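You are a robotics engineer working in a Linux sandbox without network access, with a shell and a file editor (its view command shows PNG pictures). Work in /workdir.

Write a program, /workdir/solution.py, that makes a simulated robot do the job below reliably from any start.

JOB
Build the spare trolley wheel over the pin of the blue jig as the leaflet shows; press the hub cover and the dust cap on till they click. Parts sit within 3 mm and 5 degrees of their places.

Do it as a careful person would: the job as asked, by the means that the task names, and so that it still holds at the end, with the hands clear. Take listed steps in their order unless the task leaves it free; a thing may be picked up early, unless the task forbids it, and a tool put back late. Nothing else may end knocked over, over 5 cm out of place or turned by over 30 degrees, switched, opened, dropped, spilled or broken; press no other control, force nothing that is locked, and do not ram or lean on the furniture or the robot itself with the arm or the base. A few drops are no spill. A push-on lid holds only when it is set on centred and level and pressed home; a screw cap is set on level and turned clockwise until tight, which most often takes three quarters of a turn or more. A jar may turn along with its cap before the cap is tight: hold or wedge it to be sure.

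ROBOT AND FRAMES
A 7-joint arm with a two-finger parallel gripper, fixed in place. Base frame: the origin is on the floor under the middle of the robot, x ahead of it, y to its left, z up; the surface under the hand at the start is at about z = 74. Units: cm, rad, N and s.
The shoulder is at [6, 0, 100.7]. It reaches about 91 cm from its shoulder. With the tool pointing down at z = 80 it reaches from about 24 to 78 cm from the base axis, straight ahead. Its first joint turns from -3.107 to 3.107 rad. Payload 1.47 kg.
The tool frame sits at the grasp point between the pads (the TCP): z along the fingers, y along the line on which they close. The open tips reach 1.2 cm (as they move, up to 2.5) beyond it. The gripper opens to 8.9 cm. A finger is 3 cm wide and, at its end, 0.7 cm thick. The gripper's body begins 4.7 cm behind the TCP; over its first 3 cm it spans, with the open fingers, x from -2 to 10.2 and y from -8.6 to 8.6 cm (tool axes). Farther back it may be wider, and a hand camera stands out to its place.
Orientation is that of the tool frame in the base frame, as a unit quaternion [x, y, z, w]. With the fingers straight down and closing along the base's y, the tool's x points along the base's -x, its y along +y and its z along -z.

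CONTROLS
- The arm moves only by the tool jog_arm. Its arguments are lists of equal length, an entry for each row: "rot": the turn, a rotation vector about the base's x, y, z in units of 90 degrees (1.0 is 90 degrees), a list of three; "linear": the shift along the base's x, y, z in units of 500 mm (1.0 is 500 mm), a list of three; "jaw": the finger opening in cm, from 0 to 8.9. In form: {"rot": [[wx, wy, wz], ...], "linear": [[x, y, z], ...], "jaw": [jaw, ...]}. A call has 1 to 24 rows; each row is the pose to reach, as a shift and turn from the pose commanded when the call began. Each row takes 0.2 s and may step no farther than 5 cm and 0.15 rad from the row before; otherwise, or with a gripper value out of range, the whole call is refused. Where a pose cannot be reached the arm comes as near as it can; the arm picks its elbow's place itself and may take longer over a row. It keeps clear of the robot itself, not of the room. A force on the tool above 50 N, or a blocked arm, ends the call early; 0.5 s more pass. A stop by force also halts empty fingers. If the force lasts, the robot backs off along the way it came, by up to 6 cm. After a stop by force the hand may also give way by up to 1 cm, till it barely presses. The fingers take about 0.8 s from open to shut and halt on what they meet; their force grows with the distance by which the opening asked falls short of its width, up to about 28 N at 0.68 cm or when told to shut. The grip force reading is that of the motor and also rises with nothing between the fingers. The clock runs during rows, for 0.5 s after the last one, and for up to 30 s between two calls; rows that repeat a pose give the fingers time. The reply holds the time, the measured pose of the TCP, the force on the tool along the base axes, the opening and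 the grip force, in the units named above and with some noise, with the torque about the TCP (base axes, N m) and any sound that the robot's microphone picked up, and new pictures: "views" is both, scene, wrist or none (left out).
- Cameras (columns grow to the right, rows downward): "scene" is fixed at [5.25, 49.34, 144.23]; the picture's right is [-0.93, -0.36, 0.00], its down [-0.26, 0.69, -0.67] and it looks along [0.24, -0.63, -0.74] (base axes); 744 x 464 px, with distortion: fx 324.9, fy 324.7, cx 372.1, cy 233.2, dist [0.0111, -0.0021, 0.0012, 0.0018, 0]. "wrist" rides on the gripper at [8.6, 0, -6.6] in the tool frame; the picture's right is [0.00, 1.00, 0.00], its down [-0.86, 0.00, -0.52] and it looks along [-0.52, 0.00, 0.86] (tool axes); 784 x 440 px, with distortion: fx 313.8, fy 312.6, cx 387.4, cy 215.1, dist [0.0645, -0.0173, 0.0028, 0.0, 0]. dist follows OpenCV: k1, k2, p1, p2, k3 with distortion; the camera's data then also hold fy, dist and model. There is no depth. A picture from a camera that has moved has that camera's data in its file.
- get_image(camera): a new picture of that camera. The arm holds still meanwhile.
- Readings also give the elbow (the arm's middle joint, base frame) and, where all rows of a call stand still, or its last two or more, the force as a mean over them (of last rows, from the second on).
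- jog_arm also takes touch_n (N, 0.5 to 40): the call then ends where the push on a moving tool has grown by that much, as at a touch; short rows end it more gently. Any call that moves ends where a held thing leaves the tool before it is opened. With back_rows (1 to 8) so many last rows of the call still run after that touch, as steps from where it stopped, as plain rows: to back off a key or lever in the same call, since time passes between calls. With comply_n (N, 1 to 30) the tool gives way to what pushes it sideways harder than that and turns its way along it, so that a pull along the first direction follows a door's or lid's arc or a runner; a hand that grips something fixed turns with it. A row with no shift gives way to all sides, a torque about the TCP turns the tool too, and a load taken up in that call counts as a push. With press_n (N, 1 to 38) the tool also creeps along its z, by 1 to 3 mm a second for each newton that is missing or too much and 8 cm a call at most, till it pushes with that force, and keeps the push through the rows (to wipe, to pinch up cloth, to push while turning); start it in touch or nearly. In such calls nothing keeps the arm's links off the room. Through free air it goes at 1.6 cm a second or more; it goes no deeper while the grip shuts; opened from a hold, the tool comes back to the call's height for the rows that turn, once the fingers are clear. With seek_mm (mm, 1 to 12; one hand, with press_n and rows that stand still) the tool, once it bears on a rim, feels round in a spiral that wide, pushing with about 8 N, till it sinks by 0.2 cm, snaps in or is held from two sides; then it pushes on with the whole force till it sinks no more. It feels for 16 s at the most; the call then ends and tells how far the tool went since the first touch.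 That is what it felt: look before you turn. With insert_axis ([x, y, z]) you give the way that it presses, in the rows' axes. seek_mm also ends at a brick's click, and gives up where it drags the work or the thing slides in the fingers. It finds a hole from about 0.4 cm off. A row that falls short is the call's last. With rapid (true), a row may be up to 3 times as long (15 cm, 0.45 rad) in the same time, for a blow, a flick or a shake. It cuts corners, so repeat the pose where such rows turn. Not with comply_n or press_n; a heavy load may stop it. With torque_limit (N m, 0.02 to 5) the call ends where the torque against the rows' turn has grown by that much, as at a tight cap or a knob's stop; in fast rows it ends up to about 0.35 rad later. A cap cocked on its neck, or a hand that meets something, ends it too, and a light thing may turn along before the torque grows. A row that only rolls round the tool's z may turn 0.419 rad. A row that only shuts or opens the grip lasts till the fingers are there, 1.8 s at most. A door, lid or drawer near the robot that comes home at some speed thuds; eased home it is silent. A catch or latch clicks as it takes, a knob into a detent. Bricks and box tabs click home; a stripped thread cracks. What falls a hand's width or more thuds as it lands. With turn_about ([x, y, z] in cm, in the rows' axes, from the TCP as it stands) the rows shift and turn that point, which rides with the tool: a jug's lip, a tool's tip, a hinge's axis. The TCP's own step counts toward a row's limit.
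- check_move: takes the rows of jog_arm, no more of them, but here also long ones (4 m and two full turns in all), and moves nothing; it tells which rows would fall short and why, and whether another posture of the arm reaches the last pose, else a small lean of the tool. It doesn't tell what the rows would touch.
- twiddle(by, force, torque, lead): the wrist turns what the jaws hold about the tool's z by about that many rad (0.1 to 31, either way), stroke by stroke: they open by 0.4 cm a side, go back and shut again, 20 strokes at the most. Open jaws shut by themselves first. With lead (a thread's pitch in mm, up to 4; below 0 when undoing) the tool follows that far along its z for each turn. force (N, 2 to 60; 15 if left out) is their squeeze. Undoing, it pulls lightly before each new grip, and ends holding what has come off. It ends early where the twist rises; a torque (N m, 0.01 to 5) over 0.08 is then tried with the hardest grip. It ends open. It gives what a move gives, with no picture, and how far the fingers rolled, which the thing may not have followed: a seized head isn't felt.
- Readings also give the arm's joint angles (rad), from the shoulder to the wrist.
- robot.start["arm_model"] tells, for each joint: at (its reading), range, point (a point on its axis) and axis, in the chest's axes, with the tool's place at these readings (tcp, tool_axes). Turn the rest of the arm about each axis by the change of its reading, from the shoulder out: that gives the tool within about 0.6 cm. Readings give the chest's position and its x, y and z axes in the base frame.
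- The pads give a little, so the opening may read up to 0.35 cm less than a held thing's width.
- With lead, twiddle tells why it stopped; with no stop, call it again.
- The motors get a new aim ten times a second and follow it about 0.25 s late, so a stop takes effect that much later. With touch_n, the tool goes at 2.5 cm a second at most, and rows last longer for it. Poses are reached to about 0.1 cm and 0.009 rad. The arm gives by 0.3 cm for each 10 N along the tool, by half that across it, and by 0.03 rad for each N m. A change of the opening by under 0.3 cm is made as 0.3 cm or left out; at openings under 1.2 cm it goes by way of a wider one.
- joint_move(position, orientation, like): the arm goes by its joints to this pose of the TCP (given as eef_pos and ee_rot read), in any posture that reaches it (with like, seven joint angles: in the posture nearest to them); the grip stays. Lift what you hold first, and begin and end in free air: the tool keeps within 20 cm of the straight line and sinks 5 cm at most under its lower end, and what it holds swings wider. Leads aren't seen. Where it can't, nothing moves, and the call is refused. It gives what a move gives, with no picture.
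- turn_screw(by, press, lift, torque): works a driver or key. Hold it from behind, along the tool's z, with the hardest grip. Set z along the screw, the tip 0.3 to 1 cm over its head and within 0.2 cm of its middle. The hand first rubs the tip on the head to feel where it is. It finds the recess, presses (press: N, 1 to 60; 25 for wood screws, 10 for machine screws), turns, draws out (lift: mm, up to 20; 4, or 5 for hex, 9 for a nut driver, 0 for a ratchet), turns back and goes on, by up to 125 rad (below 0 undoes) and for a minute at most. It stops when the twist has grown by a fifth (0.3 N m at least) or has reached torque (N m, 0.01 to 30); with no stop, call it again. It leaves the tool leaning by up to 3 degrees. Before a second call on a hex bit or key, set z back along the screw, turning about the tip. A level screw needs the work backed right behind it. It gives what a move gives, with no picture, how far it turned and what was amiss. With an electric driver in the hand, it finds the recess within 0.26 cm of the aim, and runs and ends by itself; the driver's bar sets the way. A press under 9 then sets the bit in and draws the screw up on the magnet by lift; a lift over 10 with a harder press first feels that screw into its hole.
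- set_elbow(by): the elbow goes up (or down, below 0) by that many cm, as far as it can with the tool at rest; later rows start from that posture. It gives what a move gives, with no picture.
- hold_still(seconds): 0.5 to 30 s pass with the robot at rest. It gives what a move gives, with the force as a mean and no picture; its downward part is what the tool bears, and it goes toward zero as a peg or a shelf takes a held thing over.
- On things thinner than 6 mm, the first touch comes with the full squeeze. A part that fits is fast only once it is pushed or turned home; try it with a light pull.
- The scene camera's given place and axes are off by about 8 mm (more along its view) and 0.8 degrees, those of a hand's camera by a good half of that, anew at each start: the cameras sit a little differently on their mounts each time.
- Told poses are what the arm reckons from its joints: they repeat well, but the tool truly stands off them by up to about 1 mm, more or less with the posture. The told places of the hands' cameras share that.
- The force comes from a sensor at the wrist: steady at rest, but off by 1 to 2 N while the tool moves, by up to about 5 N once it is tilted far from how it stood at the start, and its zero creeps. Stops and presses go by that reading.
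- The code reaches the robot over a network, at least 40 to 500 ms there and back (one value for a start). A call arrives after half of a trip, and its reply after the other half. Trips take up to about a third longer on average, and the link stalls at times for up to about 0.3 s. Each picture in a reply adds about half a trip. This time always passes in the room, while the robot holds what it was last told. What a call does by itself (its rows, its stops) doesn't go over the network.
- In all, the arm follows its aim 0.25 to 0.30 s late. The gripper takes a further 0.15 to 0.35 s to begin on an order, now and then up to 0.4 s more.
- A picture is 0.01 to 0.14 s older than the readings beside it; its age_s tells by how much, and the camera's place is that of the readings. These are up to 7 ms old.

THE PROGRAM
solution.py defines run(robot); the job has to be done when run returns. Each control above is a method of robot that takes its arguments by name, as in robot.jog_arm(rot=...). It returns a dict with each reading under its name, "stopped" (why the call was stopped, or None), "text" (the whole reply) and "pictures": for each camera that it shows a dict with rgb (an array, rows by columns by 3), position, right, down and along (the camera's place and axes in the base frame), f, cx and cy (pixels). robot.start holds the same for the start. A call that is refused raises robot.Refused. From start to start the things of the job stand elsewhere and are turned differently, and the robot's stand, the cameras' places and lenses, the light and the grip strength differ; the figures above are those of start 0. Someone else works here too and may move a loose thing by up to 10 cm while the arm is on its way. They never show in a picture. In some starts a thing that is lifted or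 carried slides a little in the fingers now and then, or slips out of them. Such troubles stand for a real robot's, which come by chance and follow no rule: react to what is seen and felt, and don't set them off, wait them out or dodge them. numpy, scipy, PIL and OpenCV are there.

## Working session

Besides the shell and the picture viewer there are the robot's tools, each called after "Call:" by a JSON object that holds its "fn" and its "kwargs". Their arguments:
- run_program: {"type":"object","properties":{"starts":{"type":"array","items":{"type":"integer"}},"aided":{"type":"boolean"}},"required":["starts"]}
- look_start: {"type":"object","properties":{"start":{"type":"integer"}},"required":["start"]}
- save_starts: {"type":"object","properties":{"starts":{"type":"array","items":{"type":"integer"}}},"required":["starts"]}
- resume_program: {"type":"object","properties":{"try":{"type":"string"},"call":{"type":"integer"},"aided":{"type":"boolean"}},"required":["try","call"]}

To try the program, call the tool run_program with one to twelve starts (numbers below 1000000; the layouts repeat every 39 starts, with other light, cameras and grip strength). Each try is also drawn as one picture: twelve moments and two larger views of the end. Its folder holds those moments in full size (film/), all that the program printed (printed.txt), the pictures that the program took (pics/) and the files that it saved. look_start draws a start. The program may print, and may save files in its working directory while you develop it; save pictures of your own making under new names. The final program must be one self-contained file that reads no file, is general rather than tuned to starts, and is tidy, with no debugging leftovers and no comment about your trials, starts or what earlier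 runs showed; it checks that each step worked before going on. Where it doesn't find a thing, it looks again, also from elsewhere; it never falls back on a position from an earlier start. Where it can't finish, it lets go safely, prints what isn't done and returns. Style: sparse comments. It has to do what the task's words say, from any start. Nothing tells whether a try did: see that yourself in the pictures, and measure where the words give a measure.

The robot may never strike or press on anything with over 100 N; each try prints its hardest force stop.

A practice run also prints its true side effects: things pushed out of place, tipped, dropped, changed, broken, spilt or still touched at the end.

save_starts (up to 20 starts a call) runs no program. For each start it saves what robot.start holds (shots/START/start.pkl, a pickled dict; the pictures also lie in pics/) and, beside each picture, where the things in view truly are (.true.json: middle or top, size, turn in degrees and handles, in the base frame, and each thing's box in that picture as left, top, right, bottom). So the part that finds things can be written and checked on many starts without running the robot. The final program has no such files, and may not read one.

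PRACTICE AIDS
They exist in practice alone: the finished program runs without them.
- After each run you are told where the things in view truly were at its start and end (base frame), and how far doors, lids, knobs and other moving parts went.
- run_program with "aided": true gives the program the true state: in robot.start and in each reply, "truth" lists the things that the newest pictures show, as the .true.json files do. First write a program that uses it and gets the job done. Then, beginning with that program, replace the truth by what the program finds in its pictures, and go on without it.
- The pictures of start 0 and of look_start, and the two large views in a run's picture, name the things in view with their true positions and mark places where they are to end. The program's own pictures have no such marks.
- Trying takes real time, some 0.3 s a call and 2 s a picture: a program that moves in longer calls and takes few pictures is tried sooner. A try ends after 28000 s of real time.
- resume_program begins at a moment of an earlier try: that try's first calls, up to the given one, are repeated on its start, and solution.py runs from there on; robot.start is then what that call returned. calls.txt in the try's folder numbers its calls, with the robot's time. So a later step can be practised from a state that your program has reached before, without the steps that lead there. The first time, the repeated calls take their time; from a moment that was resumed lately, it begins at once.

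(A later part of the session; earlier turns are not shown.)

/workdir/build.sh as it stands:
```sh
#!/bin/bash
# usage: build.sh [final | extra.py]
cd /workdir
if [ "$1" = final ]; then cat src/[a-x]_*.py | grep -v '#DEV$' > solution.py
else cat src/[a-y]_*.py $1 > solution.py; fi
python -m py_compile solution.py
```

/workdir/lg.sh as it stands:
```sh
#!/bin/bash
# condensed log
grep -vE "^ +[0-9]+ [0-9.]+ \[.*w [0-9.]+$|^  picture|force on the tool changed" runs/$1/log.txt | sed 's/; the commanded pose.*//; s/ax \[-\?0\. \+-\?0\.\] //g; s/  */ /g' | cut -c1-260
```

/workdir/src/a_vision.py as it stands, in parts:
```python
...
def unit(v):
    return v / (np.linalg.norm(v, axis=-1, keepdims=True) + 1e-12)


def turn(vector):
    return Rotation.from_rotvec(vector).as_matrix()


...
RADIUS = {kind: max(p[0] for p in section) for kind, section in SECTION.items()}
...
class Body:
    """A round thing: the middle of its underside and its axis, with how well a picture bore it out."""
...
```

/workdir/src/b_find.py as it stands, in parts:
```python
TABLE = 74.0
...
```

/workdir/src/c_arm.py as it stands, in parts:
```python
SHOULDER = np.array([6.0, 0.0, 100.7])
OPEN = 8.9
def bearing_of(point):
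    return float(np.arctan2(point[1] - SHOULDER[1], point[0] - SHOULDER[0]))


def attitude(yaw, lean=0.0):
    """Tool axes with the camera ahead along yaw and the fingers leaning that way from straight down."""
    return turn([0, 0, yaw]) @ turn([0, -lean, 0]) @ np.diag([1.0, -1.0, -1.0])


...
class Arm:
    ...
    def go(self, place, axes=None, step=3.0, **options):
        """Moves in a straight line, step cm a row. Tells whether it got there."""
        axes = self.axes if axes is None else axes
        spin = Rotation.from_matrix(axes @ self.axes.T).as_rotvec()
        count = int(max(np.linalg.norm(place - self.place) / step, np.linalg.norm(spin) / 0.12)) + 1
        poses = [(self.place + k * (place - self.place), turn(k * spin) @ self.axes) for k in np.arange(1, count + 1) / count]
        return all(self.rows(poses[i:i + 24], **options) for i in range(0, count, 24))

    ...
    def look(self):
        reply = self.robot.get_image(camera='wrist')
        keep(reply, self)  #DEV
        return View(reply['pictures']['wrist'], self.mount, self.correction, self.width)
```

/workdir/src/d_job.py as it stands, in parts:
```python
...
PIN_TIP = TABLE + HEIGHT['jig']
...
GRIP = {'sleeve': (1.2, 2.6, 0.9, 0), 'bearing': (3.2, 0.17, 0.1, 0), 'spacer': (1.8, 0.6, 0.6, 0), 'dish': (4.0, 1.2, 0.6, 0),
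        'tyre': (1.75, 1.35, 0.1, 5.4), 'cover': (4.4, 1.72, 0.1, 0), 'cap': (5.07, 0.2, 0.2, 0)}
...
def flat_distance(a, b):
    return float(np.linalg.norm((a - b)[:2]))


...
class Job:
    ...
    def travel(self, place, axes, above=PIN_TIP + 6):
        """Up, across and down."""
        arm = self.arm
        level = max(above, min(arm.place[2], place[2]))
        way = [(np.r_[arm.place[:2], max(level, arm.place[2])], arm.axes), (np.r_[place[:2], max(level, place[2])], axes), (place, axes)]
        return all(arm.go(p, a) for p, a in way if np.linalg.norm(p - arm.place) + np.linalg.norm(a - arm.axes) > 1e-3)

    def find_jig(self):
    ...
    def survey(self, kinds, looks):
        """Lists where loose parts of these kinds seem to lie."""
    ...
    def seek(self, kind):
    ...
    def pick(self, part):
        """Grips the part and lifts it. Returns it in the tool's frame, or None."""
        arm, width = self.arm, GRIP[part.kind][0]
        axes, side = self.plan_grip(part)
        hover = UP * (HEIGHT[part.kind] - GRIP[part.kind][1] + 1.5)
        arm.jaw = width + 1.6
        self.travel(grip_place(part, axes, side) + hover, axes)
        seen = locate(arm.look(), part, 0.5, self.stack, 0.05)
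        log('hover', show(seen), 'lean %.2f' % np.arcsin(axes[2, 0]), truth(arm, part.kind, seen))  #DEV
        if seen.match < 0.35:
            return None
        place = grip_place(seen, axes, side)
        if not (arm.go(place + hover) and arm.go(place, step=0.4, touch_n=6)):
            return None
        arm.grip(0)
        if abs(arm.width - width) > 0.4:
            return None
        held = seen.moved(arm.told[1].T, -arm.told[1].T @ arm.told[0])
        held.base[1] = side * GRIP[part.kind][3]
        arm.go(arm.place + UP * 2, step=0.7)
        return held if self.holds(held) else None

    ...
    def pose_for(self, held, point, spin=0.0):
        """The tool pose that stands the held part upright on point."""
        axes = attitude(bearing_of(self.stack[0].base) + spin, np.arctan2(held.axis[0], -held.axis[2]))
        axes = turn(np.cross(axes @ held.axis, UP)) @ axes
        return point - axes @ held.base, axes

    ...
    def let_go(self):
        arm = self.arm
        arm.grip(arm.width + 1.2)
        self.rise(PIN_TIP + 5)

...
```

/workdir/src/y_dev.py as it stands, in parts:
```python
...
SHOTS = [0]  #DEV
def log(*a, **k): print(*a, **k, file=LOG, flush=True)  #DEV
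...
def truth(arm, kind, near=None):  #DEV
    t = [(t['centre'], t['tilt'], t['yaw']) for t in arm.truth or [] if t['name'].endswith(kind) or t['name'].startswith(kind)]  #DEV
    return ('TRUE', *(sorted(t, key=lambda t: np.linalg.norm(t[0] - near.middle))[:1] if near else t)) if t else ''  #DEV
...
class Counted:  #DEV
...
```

```bash
cd /workdir && ./lg.sh 018_start98 | head -24; for r in 107:spacer 79:bearing 81:spacer 94:cap; do echo == $r; awk -v k="STEP ${r#*:}" 'index($0,k){p=1} p' runs/018_start${r%:*}/log.txt | grep -v picture | cut -c1-150 | awk '/^hover/{n++} n<2' | tail -n 14; done
```

```text
jig jig [ 59.4 -33.1 74. ] m 0.09
jig jig [ 57.48 -35.5 74. ] m 0.64
cal [-0.15 -0.29 0.6 -0.54 0.11 0.49] jig [ 57.62 -35.07 74. ] m 1.00
loose cap [ 45. -62.] 0.91; dish [ 72. -20.] 0.82; spacer [ 58. -42.] 0.78; bearing [ 52. -46.] 0.75; bearing [ 38. -48.] 0.74; tyre [ 51. -27.] 0.72; cover [ 34. -36.] 0.54; sleeve [ 63. -52.] 0.50; spacer [ 26. -47.] 0.25;
STEP sleeve 0
close [0.38, 0.12, 0.09] sleeve [ 62.61 -51.78 75.2 ] m 0.56
hover sleeve [ 62.62 -51.77 75.2 ] m 0.33 lean 0.35 ('TRUE', ([62.6, -51.7, 77.7], 0, -171.0))
STEP sleeve 1
close [0.4, 0.12, 0.1] sleeve [ 62.65 -51.75 75.19] ax [ 0. -0.] m 0.58
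hover sleeve [ 62.63 -51.77 75.19] ax [ 0. -0.] m 0.34 lean 0.35 ('TRUE', ([62.6, -51.7, 77.7], 0, -171.0))
STEP sleeve 2
close [0.39, 0.12, 0.09] sleeve [ 62.6 -51.78 75.19] ax [ 0. -0.] m 0.66
hover sleeve [ 62.62 -51.76 75.18] ax [ 0. -0.] m 0.32 lean 0.35 ('TRUE', ([62.6, -51.7, 77.7], 0, -171.0))
STEP sleeve 3
close [0.42, 0.11, 0.09] sleeve [ 62.63 -51.77 75.19] m 0.47
hover sleeve [ 62.61 -51.74 75.18] m 0.32 lean 0.35 ('TRUE', ([62.6, -51.7, 77.7], 0, -171.0))
STEP sleeve 4
close [0.38, 0.12, 0.09] sleeve [ 62.67 -51.91 75.19] m 0.27
loose cap [ 45. -62.] 0.91; dish [ 72. -20.] 0.82; spacer [ 58. -42.] 0.78; bearing [ 52. -46.] 0.75; bearing [ 38. -48.] 0.74; tyre [ 51. -27.] 0.72; cover [ 34. -36.] 0.54; spacer [ 26. -47.] 0.25; sleeve [ 63. -52.] 0.48;
close [0.4, 0.12, 0.09] sleeve [ 62.64 -51.75 75.2 ] ax [ 0. -0.] m 0.53
hover sleeve [ 62.6 -51.75 75.19] ax [ 0. -0.] m 0.32 lean 0.35 ('TRUE', ([62.6, -51.7, 77.7], 0, -171.0))
inspect sleeve [ 57.63 -35.11 75.26] ax [-0.5 0.8] m 0.18 level 0.06 ('TRUE', ([62.6, -51.7, 77.7], 0, -171.0))
== 107:spacer
STEP spacer 0
    105 151.9 [61.22  4.51 87.11] F [ 0.1 -0.3 -0.1] w 8.87
close [0.65, 0.23, 0.18] spacer [61.21  4.37 73.99] ax [-0.  0.] m 0.62 spacer [49.19 -4.66 74.  ] ax [-0.  0.] m 0.19
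    107 153.8 [61.15  4.37 87.  ] F [ 0.2 -0.1 -0.1] w 3.45
    108 155.1 [61.19  4.27 80.53] F [ 0.  -0.1 -0.3] w 3.45
hover spacer [60.75  4.34 74.  ] ax [-0.  0.] m 0.01 lean 0.00 ('TRUE', ([56.5, 6.2, 75.3], 0, -118.0))
    110 156.6 [61.18  4.31 80.53] F [ 0.18 -0.02 -0.2 ] w 4.64
    111 158.1 [61.13  4.34 85.99] F [ 0.2  0.1 -0.1] w 4.64
STEP spacer 1
    112 159.7 [61.15  4.29 87.  ] F [ 0.2  0.  -0.4] w 8.84
    113 160.6 [61.14  4.32 87.11] F [ 0.3 -0.2  0.1] w 8.84
close [0.71, 0.21, 0.16] spacer [56.43  6.13 73.99] ax [-0.  0.] m 0.63 spacer [49.04 -4.46 73.99] ax [0. 0.] m 0.17
    115 162.7 [56.41  6.08 86.99] F [ 0.1 -0.3 -0.2] w 3.39
    116 163.9 [56.44  6.08 80.52] F [0.6 0.2 0.1] w 3.39
== 79:bearing
    102 147.3 [60.5  21.02 79.73] F [ 0.07 -0.22  0.2 ] w 1.71
    103 148.8 [60.49 21.03 79.44] F [ 0.36 -0.18  0.29] w 1.71
    104 150.2 [60.5  21.03 79.02] F [0.69 0.   0.16] w 1.71
    105 151.8 [60.54 21.05 78.93] F [-0.5  -0.58  3.48] w 1.71
    106 153.2 [60.53 21.06 78.8 ] F [-0.93 -0.33  6.1 ] w 1.71
pressed True 0.1 [-0.93 -0.33  6.1 ]
    107 155.1 [60.44 20.97 86.03] F [ 0.   0.  -0.3] w 1.71
    108 156.7 [60.47 21.05 87.03] F [0.5 0.1 0.2] w 8.87
inspect bearing [60.51 21.05 75.24] ax [ 0.8 -0.4] m 0.75 level 0.04 ('TRUE', ([60.5, 21.0, 75.8], 1, 105.0))
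STEP spacer 0
    110 158.8 [72.88 16.76 87.19] F [-0.2 -0.3  0.3] w 8.87
close [0.55, 0.21, 0.18] spacer [73.09 16.82 74.  ] ax [ 0. -0.] m 0.77 spacer [66.45 13.39 74.  ] ax [-0. -0.] m 0.38
    112 160.7 [72.85 16.7  87.  ] F [0.4 0.  0.2] w 3.35
    113 162.0 [72.92 16.76 80.76] F [ 0.  -0.2  0.5] w 3.35
== 81:spacer
STEP spacer 0
    104 150.6 [49.31 16.73 87.2 ] F [-0.1  0.2  0.1] w 8.87
close [0.71, 0.12, 0.12] spacer [49.49 16.67 73.99] ax [-0. -0.] m 0.52
    106 152.6 [49.35 16.57 86.97] F [-0.1  0.3  0.3] w 3.36
    107 153.8 [49.32 16.55 80.65] F [-0.1  0.3  0.2] w 3.36
hover spacer [48.95 16.47 73.99] ax [-0. -0.] m 0.01 lean 0.05 ('TRUE', ([50.3, 22.5, 75.3], 0, -89.0))
    109 155.3 [49.33 16.6  80.62] F [-0.16  0.    0.27] w 4.56
    110 156.8 [49.37 16.6  86.06] F [-0.2  0.3  0.2] w 4.56
STEP spacer 1
    111 158.3 [49.36 16.65 87.04] F [-0.1  0.2  0.3] w 8.83
    112 159.2 [49.33 16.66 87.22] F [-0.1  0.2  0.3] w 8.83
close [0.75, 0.12, 0.11] spacer [50.61 24.91 73.99] ax [-0.  0.] m 0.50
    114 161.0 [50.59 24.89 87.  ] F [-0.1  0.3  0.1] w 3.36
    115 162.2 [50.58 24.92 80.59] F [-0.2  0.2  0.2] w 3.36
== 94:cap
close [0.56, 0.03, 0.03] cap [77.25 -0.09 74.01] ax [0. 0.] m 0.61
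    262 381.2 [77.25 -0.25 87.  ] F [-0.6  0.5  0. ] w 6.65
    263 382.0 [77.2  -0.12 87.02] F [-0.6  0.4 -0.1] w 6.65
    264 383.2 [77.16 -0.09 79.34] F [-0.3  0.5  0.1] w 6.65
hover cap [77.1  -0.38 74.02] ax [0. 0.] m 0.04 lean 0.20 ('TRUE', ([70.9, -0.7, 74.6], 0, 119.0))
    266 384.6 [77.18 -0.16 79.38] F [-0.62  0.85  0.24] w 7.85
    267 386.2 [77.17 -0.13 85.94] F [-0.8  0.4 -0.6] w 7.85
STEP cap 1
    268 387.6 [77.15 -0.1  87.01] F [-0.6  0.1 -0.1] w 8.88
    269 388.4 [77.19 -0.11 86.71] F [-0.6  0.3 -0.2] w 8.88
close [0.67, 0.03, 0.03] cap [68.15 -0.95 74.02] ax [ 0. -0.] m 0.60
    271 390.0 [77.19 -0.12 86.99] F [-0.6  0.3 -0.1] w 6.67
    272 391.6 [67.97 -0.99 86.99] F [-0.9  0.   0.1] w 6.67
    273 392.8 [68.08 -0.97 79.09] F [-0.6  0.2  0. ] w 6.67
```

```bash
cd /workdir && awk '/STEP bearing 0/{n++} n==2' runs/018_start79/log.txt | cut -c1-170 | sed 's/; the comm.*//' | head -90; echo; awk '/STEP cap 0/{n++} n==1' runs/018_start95/log.txt | cut -c1-200 | tail -22
```

```text
STEP bearing 0
    259 389.4 [65.25 12.86 87.03] F [0.1 0.2 0.1] w 8.87
    260 390.3 [65.27 12.83 86.68] F [ 0.6 -0.3  0.2] w 8.87
  picture 46
close [0.62, 0.1, 0.09] bearing [65.29 12.89 74.  ] ax [-0. -0.] m 0.69
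    262 392.0 [65.27 12.84 86.99] F [0.6 0.  0.3] w 4.77
    263 392.9 [65.27 12.83 86.99] F [0.8 0.1 0.1] w 4.77
    264 394.4 [65.33 12.92 78.9 ] F [ 1.4 -0.9 -0.1] w 4.77
  picture 47
hover bearing [65.27 12.86 73.98] ax [-0.  0.] m 0.82 lean 0.00 ('TRUE', ([65.3, 12.9, 74.5], 0, -167.0))
    266 395.5 [65.24 12.82 78.91] F [ 1.6 -0.5 -0.2] w 4.77
    267 397.1 [65.37 12.83 78.15] F [ 1.  -0.4 -0.8] w 4.77 stopped in row 5: the force on the tool changed by as much as was asked
    268 398.4 [65.39 12.52 78.23] F [ 2.64 -2.55 -0.38] w 5.89
    269 400.3 [65.23 12.89 86.05] F [0.3 0.  0.1] w 5.95
STEP bearing 1
    270 401.8 [65.25 12.91 87.05] F [ 0.2 -0.3  0.5] w 8.87
    271 402.7 [65.19 12.93 87.05] F [0.2 0.3 0.1] w 8.87
    272 403.6 [65.19 12.98 86.61] F [ 0.5 -0.2  0.5] w 8.87
  picture 48
close [0.63, 0.09, 0.09] bearing [65.28 12.89 73.99] ax [-0. -0.] m 0.69
    274 405.5 [65.21 12.98 87.02] F [ 0.6 -0.5  0.2] w 4.8
    275 406.4 [65.21 12.98 87.02] F [ 0.4 -0.3  0. ] w 4.8
    276 407.7 [65.19 12.82 78.91] F [ 0.3 -0.5 -0.2] w 4.77
  picture 49
hover bearing [65.24 12.87 73.99] ax [ 0. -0.] m 0.80 lean 0.00 ('TRUE', ([65.3, 12.9, 74.5], 0, -167.0))
    278 409.0 [65.22 12.87 78.94] F [ 1.9 -2.   0.7] w 4.77
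    279 410.7 [65.41 12.88 78.17] F [ 0.5 -0.4 -0.1] w 4.8 stopped in row 5: the force on the tool changed by as much as was asked
    280 412.1 [65.54 12.58 78.2 ] F [ 1.74 -1.65 -0.3 ] w 5.92
    281 414.0 [65.41 12.89 86.08] F [ 0.3 -0.2  0.1] w 6.01
STEP bearing 2
    282 415.5 [65.41 12.87 87.06] F [ 0.4 -0.2  0.5] w 8.87
    283 416.4 [65.32 12.84 87.04] F [ 0.6 -0.2  0.1] w 8.87
    284 417.3 [65.33 12.85 86.61] F [ 0.5 -0.3  0.3] w 8.87
  picture 50
close [0.62, 0.09, 0.08] bearing [65.31 12.9  73.98] ax [-0.  0.] m 0.71
    286 419.1 [65.33 12.84 87.01] F [ 0.4 -0.1  0.2] w 4.77
    287 420.0 [65.33 12.84 87.02] F [ 0.4 -0.2  0. ] w 4.77
    288 421.3 [65.27 12.91 78.93] F [ 0.5 -0.4  0.5] w 4.77
  picture 51
hover bearing [65.26 12.86 73.98] ax [-0.  0.] m 0.83 lean 0.00 ('TRUE', ([65.3, 12.9, 74.5], 0, -167.0))
    290 422.4 [65.28 12.86 78.98] F [ 0.7 -0.6  0.5] w 4.77
    291 424.3 [65.33 12.81 76.61] F [ 0.8 -0.7  0.9] w 4.77
    292 425.6 [65.32 12.82 76.6 ] F [ 0.53 -0.66  0.58] w 3.13
    293 426.8 [65.23 12.82 78.69] F [ 0.8 -0.3  0. ] w 3.13
    294 428.3 [65.21 12.84 85.62] F [ 0.5 -0.1 -0.3] w 3.13
    295 429.8 [58.04 20.11 85.62] F [ 0.1 -0.4 -0.3] w 3.13
  picture 52
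sight bearing [58.08 20.1  83.01] ax [-0.2  0. ] m 0.83 | bearing [58.05 20.08 82.99] ax [0.  0.2] m 0.84 [58.05 20.08 83.49] ('TRUE', ([58.1, 20.1, 83.5], 0, -146.0))
   mates jig [0.   0.03] 0.51; sleeve [0.02 0.07] 0.69; bearing [0. 0.] 0.00; spacer [0.04 0.06] 0.38; dish [0. 0.] 0.00; tyre [-0.05  0.07] 0.09; cover [-0.03  0.17] 0.6
    297 431.4 [60.57 21.2  85.63] F [ 0.  -0.6 -0.8] w 3.13
    298 433.9 [60.53 21.24 83.26] F [ 0.4 -0.4 -0.3] w 3.13
    299 435.8 [60.56 21.27 82.91] F [ 0.3 -0.1  0.7] w 3.13 stopped in row 6: the force on the tool changed by as much as was asked
lowered to 5.07
    300 437.3 [60.56 21.27 82.91] F [ 0.34 -0.09  0.14] w 4.31
    301 438.6 [60.56 21.23 86.01] F [ 0.2 -0.3  0. ] w 4.31
    302 440.1 [60.45 20.94 86.99] F [ 0.8 -0.3  0. ] w 8.87
  picture 53
inspect bearing [60.51 21.02 79.55] ax [-1.5 -0. ] m 0.30 level 4.35 ('TRUE', ([60.6, 21.3, 80.4], 27, -146.0))
    304 442.8 [60.48 20.93 87.01] F [ 0.  -0.1  0. ] w 1.67
    305 444.8 [60.5  20.92 83.87] F [ 0.5 -0.4  0.1] w 1.67
    306 446.0 [60.51 20.93 83.91] F [ 0.32 -0.37  0.2 ] w 1.67
    307 447.2 [60.46 20.94 83.84] F [-0.3 -1.9  0.3] w 1.67 stopped in row 3: the force on the tool changed by as much as was asked
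    308 448.7 [60.6  20.88 83.68] F [-0.16 -3.53  3.61] w 1.71
    309 450.2 [60.63 20.8  83.52] F [-1.11 -4.55  5.87] w 1.77
    310 452.3 [60.63 20.79 83.4 ] F [-1.1  -4.98  9.72] w 1.8
    311 455.2 [60.59 20.83 82.98] F [-0.97 -4.66  9.72] w 2.2
    312 457.3 [60.59 20.83 82.98] F [-3.7  -6.07 13.94] w 2.2
    313 459.4 [60.62 20.83 82.97] F [-5.31 -6.79 19.47] w 2.2
    314 461.5 [60.64 20.84 82.96] F [-5.5  -6.58 23.44] w 2.2
    315 463.6 [60.65 20.83 82.95] F [-6.77 -7.43 29.31] w 2.2
    316 465.7 [60.67 20.85 82.93] F [-7.51 -8.04 33.23] w 2.2
    317 467.8 [60.69 20.87 82.92] F [-9.31 -8.36 37.13] w 2.2
    318 469.9 [60.69 20.89 82.93] F [-7.78 -7.61 38.46] w 2.2
    319 471.9 [60.7  20.92 82.93] F [-6.44 -7.36 39.44] w 2.2
    320 474.0 [60.7  20.95 82.93] F [-6.69 -7.2  39.17] w 2.2
    321 476.1 [60.71 20.99 82.94] F [-6.27 -7.13 39.45] w 2.2
    322 478.2 [60.69 20.94 82.92] F [-7.15 -7.21 39.83] w 2.2
pressed False 4.22 [-7.15 -7.21 39.83]
    323 479.5 [59.92 20.92 85.85] F [ 0.1 -0.5 -0.3] w 1.4 stopped in row 4: the held thing left the tool
    324 480.4 [59.89 20.89 85.94] F [ 0.1 -0.5 -0.4] w 1.71
    325 482.3 [60.46 21.02 87.  ] F [0.1 0.1 0.1] w 8.87
  picture 54
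inspect bearing [60.51 20.98 79.93] ax [-0.1  1.1] m 0.28 level 4.73 ('TRUE', ([60.3, 21.2, 80.4], 29, -91.0))

    269 481.8 [60.57  5.94 82.97] F [-0.9  0.3  0.4] w 5.08 stops so far: 1, the hardest at 50 N
    270 482.9 [60.56  5.96 82.96] F [-1.   0.1  0.6] w 5.08 stops so far: 1, the hardest at 50 N
    271 486.9 [60.52  6.03 81.47] F [-0.7 -0.3  0.9] w 5.08 stops so far: 1, the hardest at 50 N stopped in row 15: the force on the tool changed by as much as was asked; the commanded pose now lies o
lowered to 3.86
    272 488.4 [60.51  6.03 81.46] F [-0.74 -0.28  0.37] w 6.27 stops so far: 1, the hardest at 50 N
    273 490.2 [60.42  5.99 85.95] F [-1.1 -0.2  0.2] w 6.27 stops so far: 1, the hardest at 50 N
    274 491.8 [60.53  5.95 87.04] F [-0.7 -0.2  0.6] w 8.87 stops so far: 1, the hardest at 50 N
  picture 53
inspect cap [60.59  5.98 79.06] ax [ 0.3 -0.1] m 0.84 level 3.86 ('TRUE', ([60.5, 6.0, 79.7], 0, 124.0))
    276 494.4 [60.53  5.95 87.05] F [-0.62 -0.15  0.56] w 2.4 stops so far: 1, the hardest at 50 N
    277 496.8 [60.48  5.91 83.6 ] F [-0.9 -0.2  0.3] w 2.4 stops so far: 1, the hardest at 50 N
    278 498.1 [60.49  5.91 83.64] F [-0.9  -0.12  0.24] w 2.4 stops so far: 1, the hardest at 50 N
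    279 500.1 [60.49  5.93 82.83] F [-0.3  0.1  0.8] w 2.4 stops so far: 1, the hardest at 50 N stopped in row 6: the force on the tool changed by as much as was asked; the commanded pose now lies on 
    280 501.8 [60.57  5.97 82.82] F [-1.37 -0.03  4.84] w 2.4 stops so far: 1, the hardest at 50 N
    281 504.1 [60.58  5.97 82.8 ] F [-4.12 -0.14 11.56] w 2.4 stops so far: 1, the hardest at 50 N
    282 506.4 [60.58  5.99 82.79] F [-4.77 -0.51 15.76] w 2.45 stops so far: 1, the hardest at 50 N
    283 508.7 [60.56  5.97 82.7 ] F [-6.76 -0.71 20.3 ] w 2.45 heard: snap stops so far: 1, the hardest at 50 N
pressed True 3.69 [-6.76 -0.71 20.3 ]
    284 510.4 [60.25  5.89 85.98] F [-0.6 -0.2  0.1] w 2.4 stops so far: 1, the hardest at 50 N
    285 512.3 [60.53  5.96 86.94] F [-0.7 -0.3  0.2] w 8.84 stops so far: 1, the hardest at 50 N
  picture 54
inspect cap [60.59  5.99 78.97] ax [0.3 0.1] m 0.86 level 3.77 ('TRUE', ([60.5, 6.0, 79.6], 0, 124.0))
```

```bash
cd /workdir && grep -m1 -B12 -A6 "stops so far" runs/018_start95/log.txt | cut -c1-230; echo; grep -m1 -B5 -A8 "thud" runs/018_start81/log.txt | cut -c1-170; echo; for s in 79 95 103; do grep -B7 -A1 "heard: snap" runs/018_start$s/log.txt | head -9 | cut -c1-100; echo; done
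```

```text
    237 428.2 [60.56  5.89 87.  ] F [-0.9 -0.4  0.6] w 1.68
    238 430.3 [60.54  5.91 84.09] F [-1.   0.2  0.4] w 1.68
    239 431.7 [60.54  5.9  84.12] F [-1.    0.15  0.5 ] w 1.68
    240 433.5 [60.6   5.92 83.58] F [-0.8 -0.2  0.7] w 1.68 stopped in row 5: the force on the tool changed by as much as was asked; the commanded pose now lies on the row's line, as far along as the tool got
    241 435.2 [60.54  5.99 83.57] F [-0.42  0.55  4.5 ] w 1.68
    242 436.9 [60.45  5.96 83.24] F [-2.84  0.6   6.61] w 1.68
    243 439.2 [60.58  6.01 83.11] F [-1.7   1.12  8.58] w 1.68
    244 441.5 [60.56  6.04 83.03] F [-2.76  0.53 13.55] w 1.68
    245 443.8 [60.54  6.04 83.01] F [-5.31  1.07 18.74] w 1.72
    246 446.1 [60.57  6.04 82.89] F [-4.8   1.08 21.31] w 1.72
    247 448.5 [60.6   6.05 82.85] F [-5.55  0.62 25.67] w 1.72
    248 450.8 [60.6   6.06 82.83] F [-8.51  1.35 32.39] w 1.8
    249 452.7 [60.56  6.07 82.41] F [-1.7 -1.   2.1] w 1.16 stops so far: 1, the hardest at 50 N stopped in row 6: the force on the tool passed its limit at 50 N (the readings are from after the stop); the commanded pose is now th
pressed True 3.71 [-1.7 -1.   2.1]
    250 454.2 [60.62  6.11 85.99] F [-0.6 -0.2  0.5] w 1.72 stops so far: 1, the hardest at 50 N
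    251 456.1 [60.59  5.98 86.95] F [-0.5 -0.1  0.6] w 8.84 stops so far: 1, the hardest at 50 N
  picture 49
inspect bearing [60.53  5.97 78.75] ax [1.  0.2] m 0.64 level 3.55 ('TRUE', ([60.6, 6.0, 79.4], 0, -28.0))
STEP cap 0

    261 388.3 [63.26 -5.59 78.95] F [-0.3  0.   0.4] w 4.77
    262 390.2 [63.28 -5.57 76.6 ] F [-0.5  0.2  0.2] w 4.77
    263 391.7 [63.28 -5.56 76.62] F [-0.46  0.19  0.62] w 3.12
    264 392.9 [63.23 -5.57 78.59] F [-0.4  0.2  0. ] w 3.12
    265 394.2 [63.31 -5.56 85.65] F [-0.6  0.  -0.1] w 3.12
    266 396.0 [59.73  8.46 85.65] F [-0.2  0.2  0.4] w 0.0 heard: thud stopped in row 6: the held thing left the tool; the commanded pose is now the measured one
    267 397.2 [59.73  8.49 85.66] F [-0.36  0.07  0.24] w 1.2
    268 398.1 [59.73  8.49 85.98] F [-0.4  0.1  0.3] w 1.2
STEP bearing 1
    269 399.6 [59.71  8.5  86.99] F [-0.3  0.1  0.4] w 8.83
    270 401.2 [63.29 -5.42 86.96] F [-0.5 -0.1  0.3] w 8.83
    271 402.1 [63.2  -5.47 86.59] F [-0.3  0.1  0.5] w 8.83
  picture 49
close [0.72, 0.14, 0.1] bearing [61.74  4.05 74.  ] ax [0. 0.] m 0.60

    247 368.6 [60.44 21.   81.96] F [ 0.2 -0.2  0.1] w 5.21
    248 369.7 [60.45 21.01 81.99] F [ 0.24 -0.09  0.04] w 5.21
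    249 371.5 [60.5  21.04 81.19] F [0.3 0.2 1.5] w 5.21 stopped in row 6: the force on the tool cha
    250 373.0 [60.5  21.03 81.18] F [0.48 0.08 4.5 ] w 5.21
    251 375.1 [60.55 21.04 81.15] F [-3.08 -1.25 10.94] w 5.27
    252 378.0 [60.53 21.07 81.22] F [-1.05 -0.47 13.29] w 4.8
    253 381.0 [60.58 21.07 80.8 ] F [-2.32 -0.84 17.25] w 6.23
    254 383.7 [60.53 21.09 80.7 ] F [-3.98 -1.68 22.75] w 6.29 heard: snap
pressed True 1.69 [-3.98 -1.68 22.75]

inspect cover [60.55  5.9  77.39] ax [-0.  -0.2] m 0.49 level 2.19 ('TRUE', ([60.5, 6.0, 78.7], 0, -
    202 371.3 [60.49  5.99 86.96] F [-1.08 -0.4   0.67] w 5.2
    203 374.2 [60.46  5.95 82.  ] F [-1.3 -0.8  1.2] w 5.2
    204 375.6 [60.46  5.95 82.02] F [-1.18 -0.84  1.19] w 5.2
    205 377.6 [60.48  5.98 81.18] F [-1.2 -0.3  1.4] w 5.2 stopped in row 6: the force on the tool c
    206 379.3 [60.56  5.98 81.2 ] F [-3.61 -0.47  6.04] w 5.2
    207 381.6 [60.57  5.98 81.17] F [-4.68 -0.31 11.98] w 5.29
    208 385.0 [60.56  6.   80.75] F [-3.69 -0.54 13.54] w 6.24 heard: snap
pressed True 1.74 [-3.69 -0.54 13.54]

    201 330.1 [55.68 11.07 80.95] F [-1.84 -1.29 11.39] w 6.01
    202 331.3 [55.63 11.13 81.23] F [-0.4 -0.3 -0.1] w 5.18 stopped in row 2: the held thing left th
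    203 332.9 [55.71 11.07 81.23] F [-1.47 -0.05  4.4 ] w 5.26
    204 335.1 [55.72 11.1  81.2 ] F [-2.81 -0.53  9.75] w 5.29
    205 338.1 [55.76 11.06 81.25] F [-3.01 -1.43 14.19] w 4.97
    206 340.3 [55.76 11.08 81.23] F [-5.92 -1.89 22.5 ] w 5.0
    207 342.5 [55.75 11.08 81.21] F [-5.91 -1.77 27.17] w 5.04
    208 345.4 [55.66 11.08 81.13] F [-5.22 -1.38 27.15] w 4.97 heard: snap
pressed True 2.12 [-5.22 -1.38 27.15]
```

```bash
cd /workdir && cp solution.py sol_v2.py && ls src && grep -h "^pressed" runs/01[78]_*/log.txt | awk '{print $NF}' | tr -d ']' | sort -n | tr '\n' ' '; echo; awk '/STEP bearing 0/{n++} n==1' runs/018_start112/log.txt | awk '/^inspect/{p++} p==1' | cut -c1-80 | head -50; cat x3.py | head -40
```

```text
a_vision.py
b_find.py
c_arm.py
d_job.py
y_dev.py
-0.01      0.22 2.05 2.1 4.33 4.91 8.17 8.86 10.96 11.42 11.49 13.54 14.06 14.12 14.22 15.38 15.58 16.35 16.53 16.81 17.49 17.49 17.59 17.82 18.12 19.53 19.97 20.61 20.62 21.07 22.61 22.71 22.75 23.02 23.06 23.06 23.39 24.05 25.06 25.28 25.43 26.15 26.28 26.35 26.49 27.05 27.15 29.78 35.92 39.83 
inspect bearing [60.5  15.96 79.89] ax [ 5.2 -0.1] m 0.63 level 4.69 ('TRUE', ([
    78 120.7 [60.48 15.98 87.  ] F [-0.2  0.   0.3] w 1.73
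    79 122.7 [60.51 15.99 84.32] F [-0.1 -0.2  0.1] w 1.73
    80 123.9 [60.51 15.99 84.35] F [-0.01 -0.08  0.11] w 1.73
    81 125.8 [60.45 15.95 83.52] F [ 0.   0.  -0.4] w 1.73 stopped in row 6: the
    82 127.4 [60.54 16.05 83.25] F [-0.01 -0.15  0.11] w 1.73
    83 129.0 [60.57 16.03 82.94] F [ 0.01 -0.06  0.11] w 1.73
    84 130.6 [60.58 16.04 82.54] F [ 0.02 -0.09  0.09] w 1.73
    85 132.2 [60.59 16.04 82.13] F [ 0.05 -0.08  0.02] w 1.73
    86 133.9 [60.57 16.02 81.83] F [ 0.04  0.   -0.01] w 1.73
    87 135.5 [60.57 16.02 81.5 ] F [ 0.01 -0.1   0.02] w 1.73
    88 137.1 [60.59 16.02 81.18] F [-0.15 -0.07  1.13] w 1.73
    89 138.7 [60.58 16.04 81.17] F [-1.7  -0.76  6.64] w 1.73
    90 140.9 [60.54 16.05 80.97] F [-1.71 -0.9  10.18] w 1.73
    91 143.1 [60.42 15.98 80.05] F [-0.02 -0.04  0.09] w 1.73
    92 144.7 [60.53 16.03 79.74] F [-0.03 -0.04  0.26] w 1.73
    93 146.3 [60.55 16.05 79.41] F [ 0.02 -0.07  0.14] w 1.73
    94 147.9 [60.54 16.06 79.1 ] F [ 0.03 -0.03  0.15] w 1.73
    95 149.5 [60.6  16.06 78.99] F [-2.01 -0.38  5.06] w 1.73
    96 151.7 [60.68 16.06 78.91] F [-1.58 -0.22  8.45] w 1.73
    97 153.9 [60.72 16.02 78.88] F [-2.17 -1.82 13.36] w 1.77
    98 156.2 [60.76 16.04 78.75] F [-2.33 -1.45 16.53] w 1.77
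pressed True 0.05 [-2.33 -1.45 16.53]
    99 158.2 [60.36 15.99 86.06] F [-0.1 -0.2  0.1] w 1.73
    100 160.2 [60.53 16.04 87.04] F [ 0.2 -0.2  0.2] w 8.87
  picture 19

def revive(robot, pic, jaw):
    d = pickle.load(open(pic, 'rb'))
    arm = Arm.__new__(Arm); arm.robot = robot; arm.jaw = jaw; arm.mount = d['mount']; arm.correction = d['cal']
    arm.note(robot.hold_still(seconds=.5)); arm.place, arm.axes = arm.told
    job = Job.__new__(Job); job.arm = arm; job.loose = []; job.stack = []
    return job
def exact(arm, place, axes, n=4):
    aim = place.copy()
    for i in range(n):
        arm.go(aim, axes, step=.5); e = place - arm.told[0]
        if np.linalg.norm(e[:2]) < .025: break
        aim = aim + e * .7
    return aim - place
def run(robot):
    job = revive(robot, '/workdir/runs/013_start0/v014.pkl', 0); arm = job.arm
    job.stack = [Body('jig', [60.57, 21.03, 74]), Body('sleeve', [60.57, 21.03, 75.2])]
    v = arm.look(); held = Body('bearing', [58.1, 20.08, 82.3]).moved(v.tool_axes.T, -v.tool_axes.T @ v.tool)
    pin = np.array([60.57, 21.03])
    at = lambda level, spin: job.pose_for(held, np.r_[pin, PLATE + level], spin)

    pin = pin + [0.07, 0.1]
    arm.go(*at(6.6, -.12)); arm.go(*at(5.4, -.12), step=.5)
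    arm.go(*at(4.5, -.12), step=.1, touch_n=3); log('level', job.level_of(held))
    arm.note(robot.jog_arm(rot=[[0,0,0]]*2, linear=[[0,0,0]]*2, jaw=[0,0], press_n=10, seek_mm=3, insert_axis=[0,0,-1])); log('level', job.level_of(held))
    arm.rest(); arm.look(); log(truth(arm, 'sleeve'), truth(arm, 'bearing'))
    arm.place, arm.axes = arm.told
    arm.go(arm.place + UP*.3); arm.grip(4.4); arm.go(arm.place + UP*3); arm.look(); log(truth(arm, 'sleeve'), truth(arm, 'bearing'))
    arm.grip(1.8); az = .37 - 1
    place = np.r_[60.57, 21.03, PLATE + 6 + tip_reach(1.8)]
    arm.go(place + UP * .6, attitude(az)); zero = arm.rest()
    arm.go(place - UP * 1.5, step=.2, touch_n=3)
    for i in range(30):
        f = arm.force - zero
        if f[2] > 40: break
        az += .1 * (f[2] > 12)
        p = arm.place + [f[0] / 70, f[1] / 70, -.3]
        arm.rows([((arm.place + p) / 2, attitude(az - .05)), (p, attitude(az)), (p, attitude(az))])
        if i % 3 == 0: arm.look(); log(truth(arm, 'sleeve'), truth(arm, 'bearing')[-1])
    arm.go(place + UP * 3); arm.look(); log(truth(arm, 'sleeve'), truth(arm, 'bearing'))
```

```bash
cd /workdir && cat > x4.py <<'E'

def run(robot):
    rng = np.random.default_rng(int(abs(robot.start['eef_pos'][0] * 100 + robot.start['pictures']['wrist']['f'] * 10)))
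    robot = Counted(robot); job = Job(robot); arm = job.arm
    job.find_jig(); job.survey(list(GRIP), ((0.25, 57), (-0.25, 57)))
    for kind in ['sleeve', 'spacer', 'bearing', 'cap', 'cover', 'tyre', 'dish']:
        try: part = job.seek(kind)
        except Stuck: continue
        held = job.pick(part)
        if not held: job.let_go(); continue
        pin = job.stack[0].base
        back = unit((pin - SHOULDER) * [1, 1, 0]) * (min(RADIUS[held.kind], 4) + 1)
        place, axes = job.pose_for(held, np.r_[pin[:2], PIN_TIP + 2] - back)
        arm.go(np.r_[arm.place[:2], place[2]])
        k = rng.uniform(0, .8); tip = turn(arm.axes[:, 1] * rng.uniform(-.3, .3))
        arm.go(arm.place + (place - arm.place) * k * .6, tip @ arm.axes)
        arm.jaw = arm.width + 1.0
        arm.go(arm.place + (place - arm.place) * .45, step=1.5)
        drop = arm.told[0] + arm.told[1] @ held.base; drop[2] = TABLE
        arm.jaw = OPEN
        for x, z in ((-3, 13), (5, 13), (-4, 26)):
            axes = attitude(bearing_of(drop), max(0, (flat_distance(drop, SHOULDER) - 60) / 30))
            job.travel(drop + axes @ [x, 0, -z], axes); arm.look()
        log('DROP', kind, SHOTS[0] - 3, *drop[:2].round(2), *pin[:2].round(2), truth(arm, kind, Body(kind, drop)))
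E
sed -i 's/if seen.match < 0.35:/if seen.match < 0.22:/' src/d_job.py; ./build.sh x4.py
```

```text
(no output)
```

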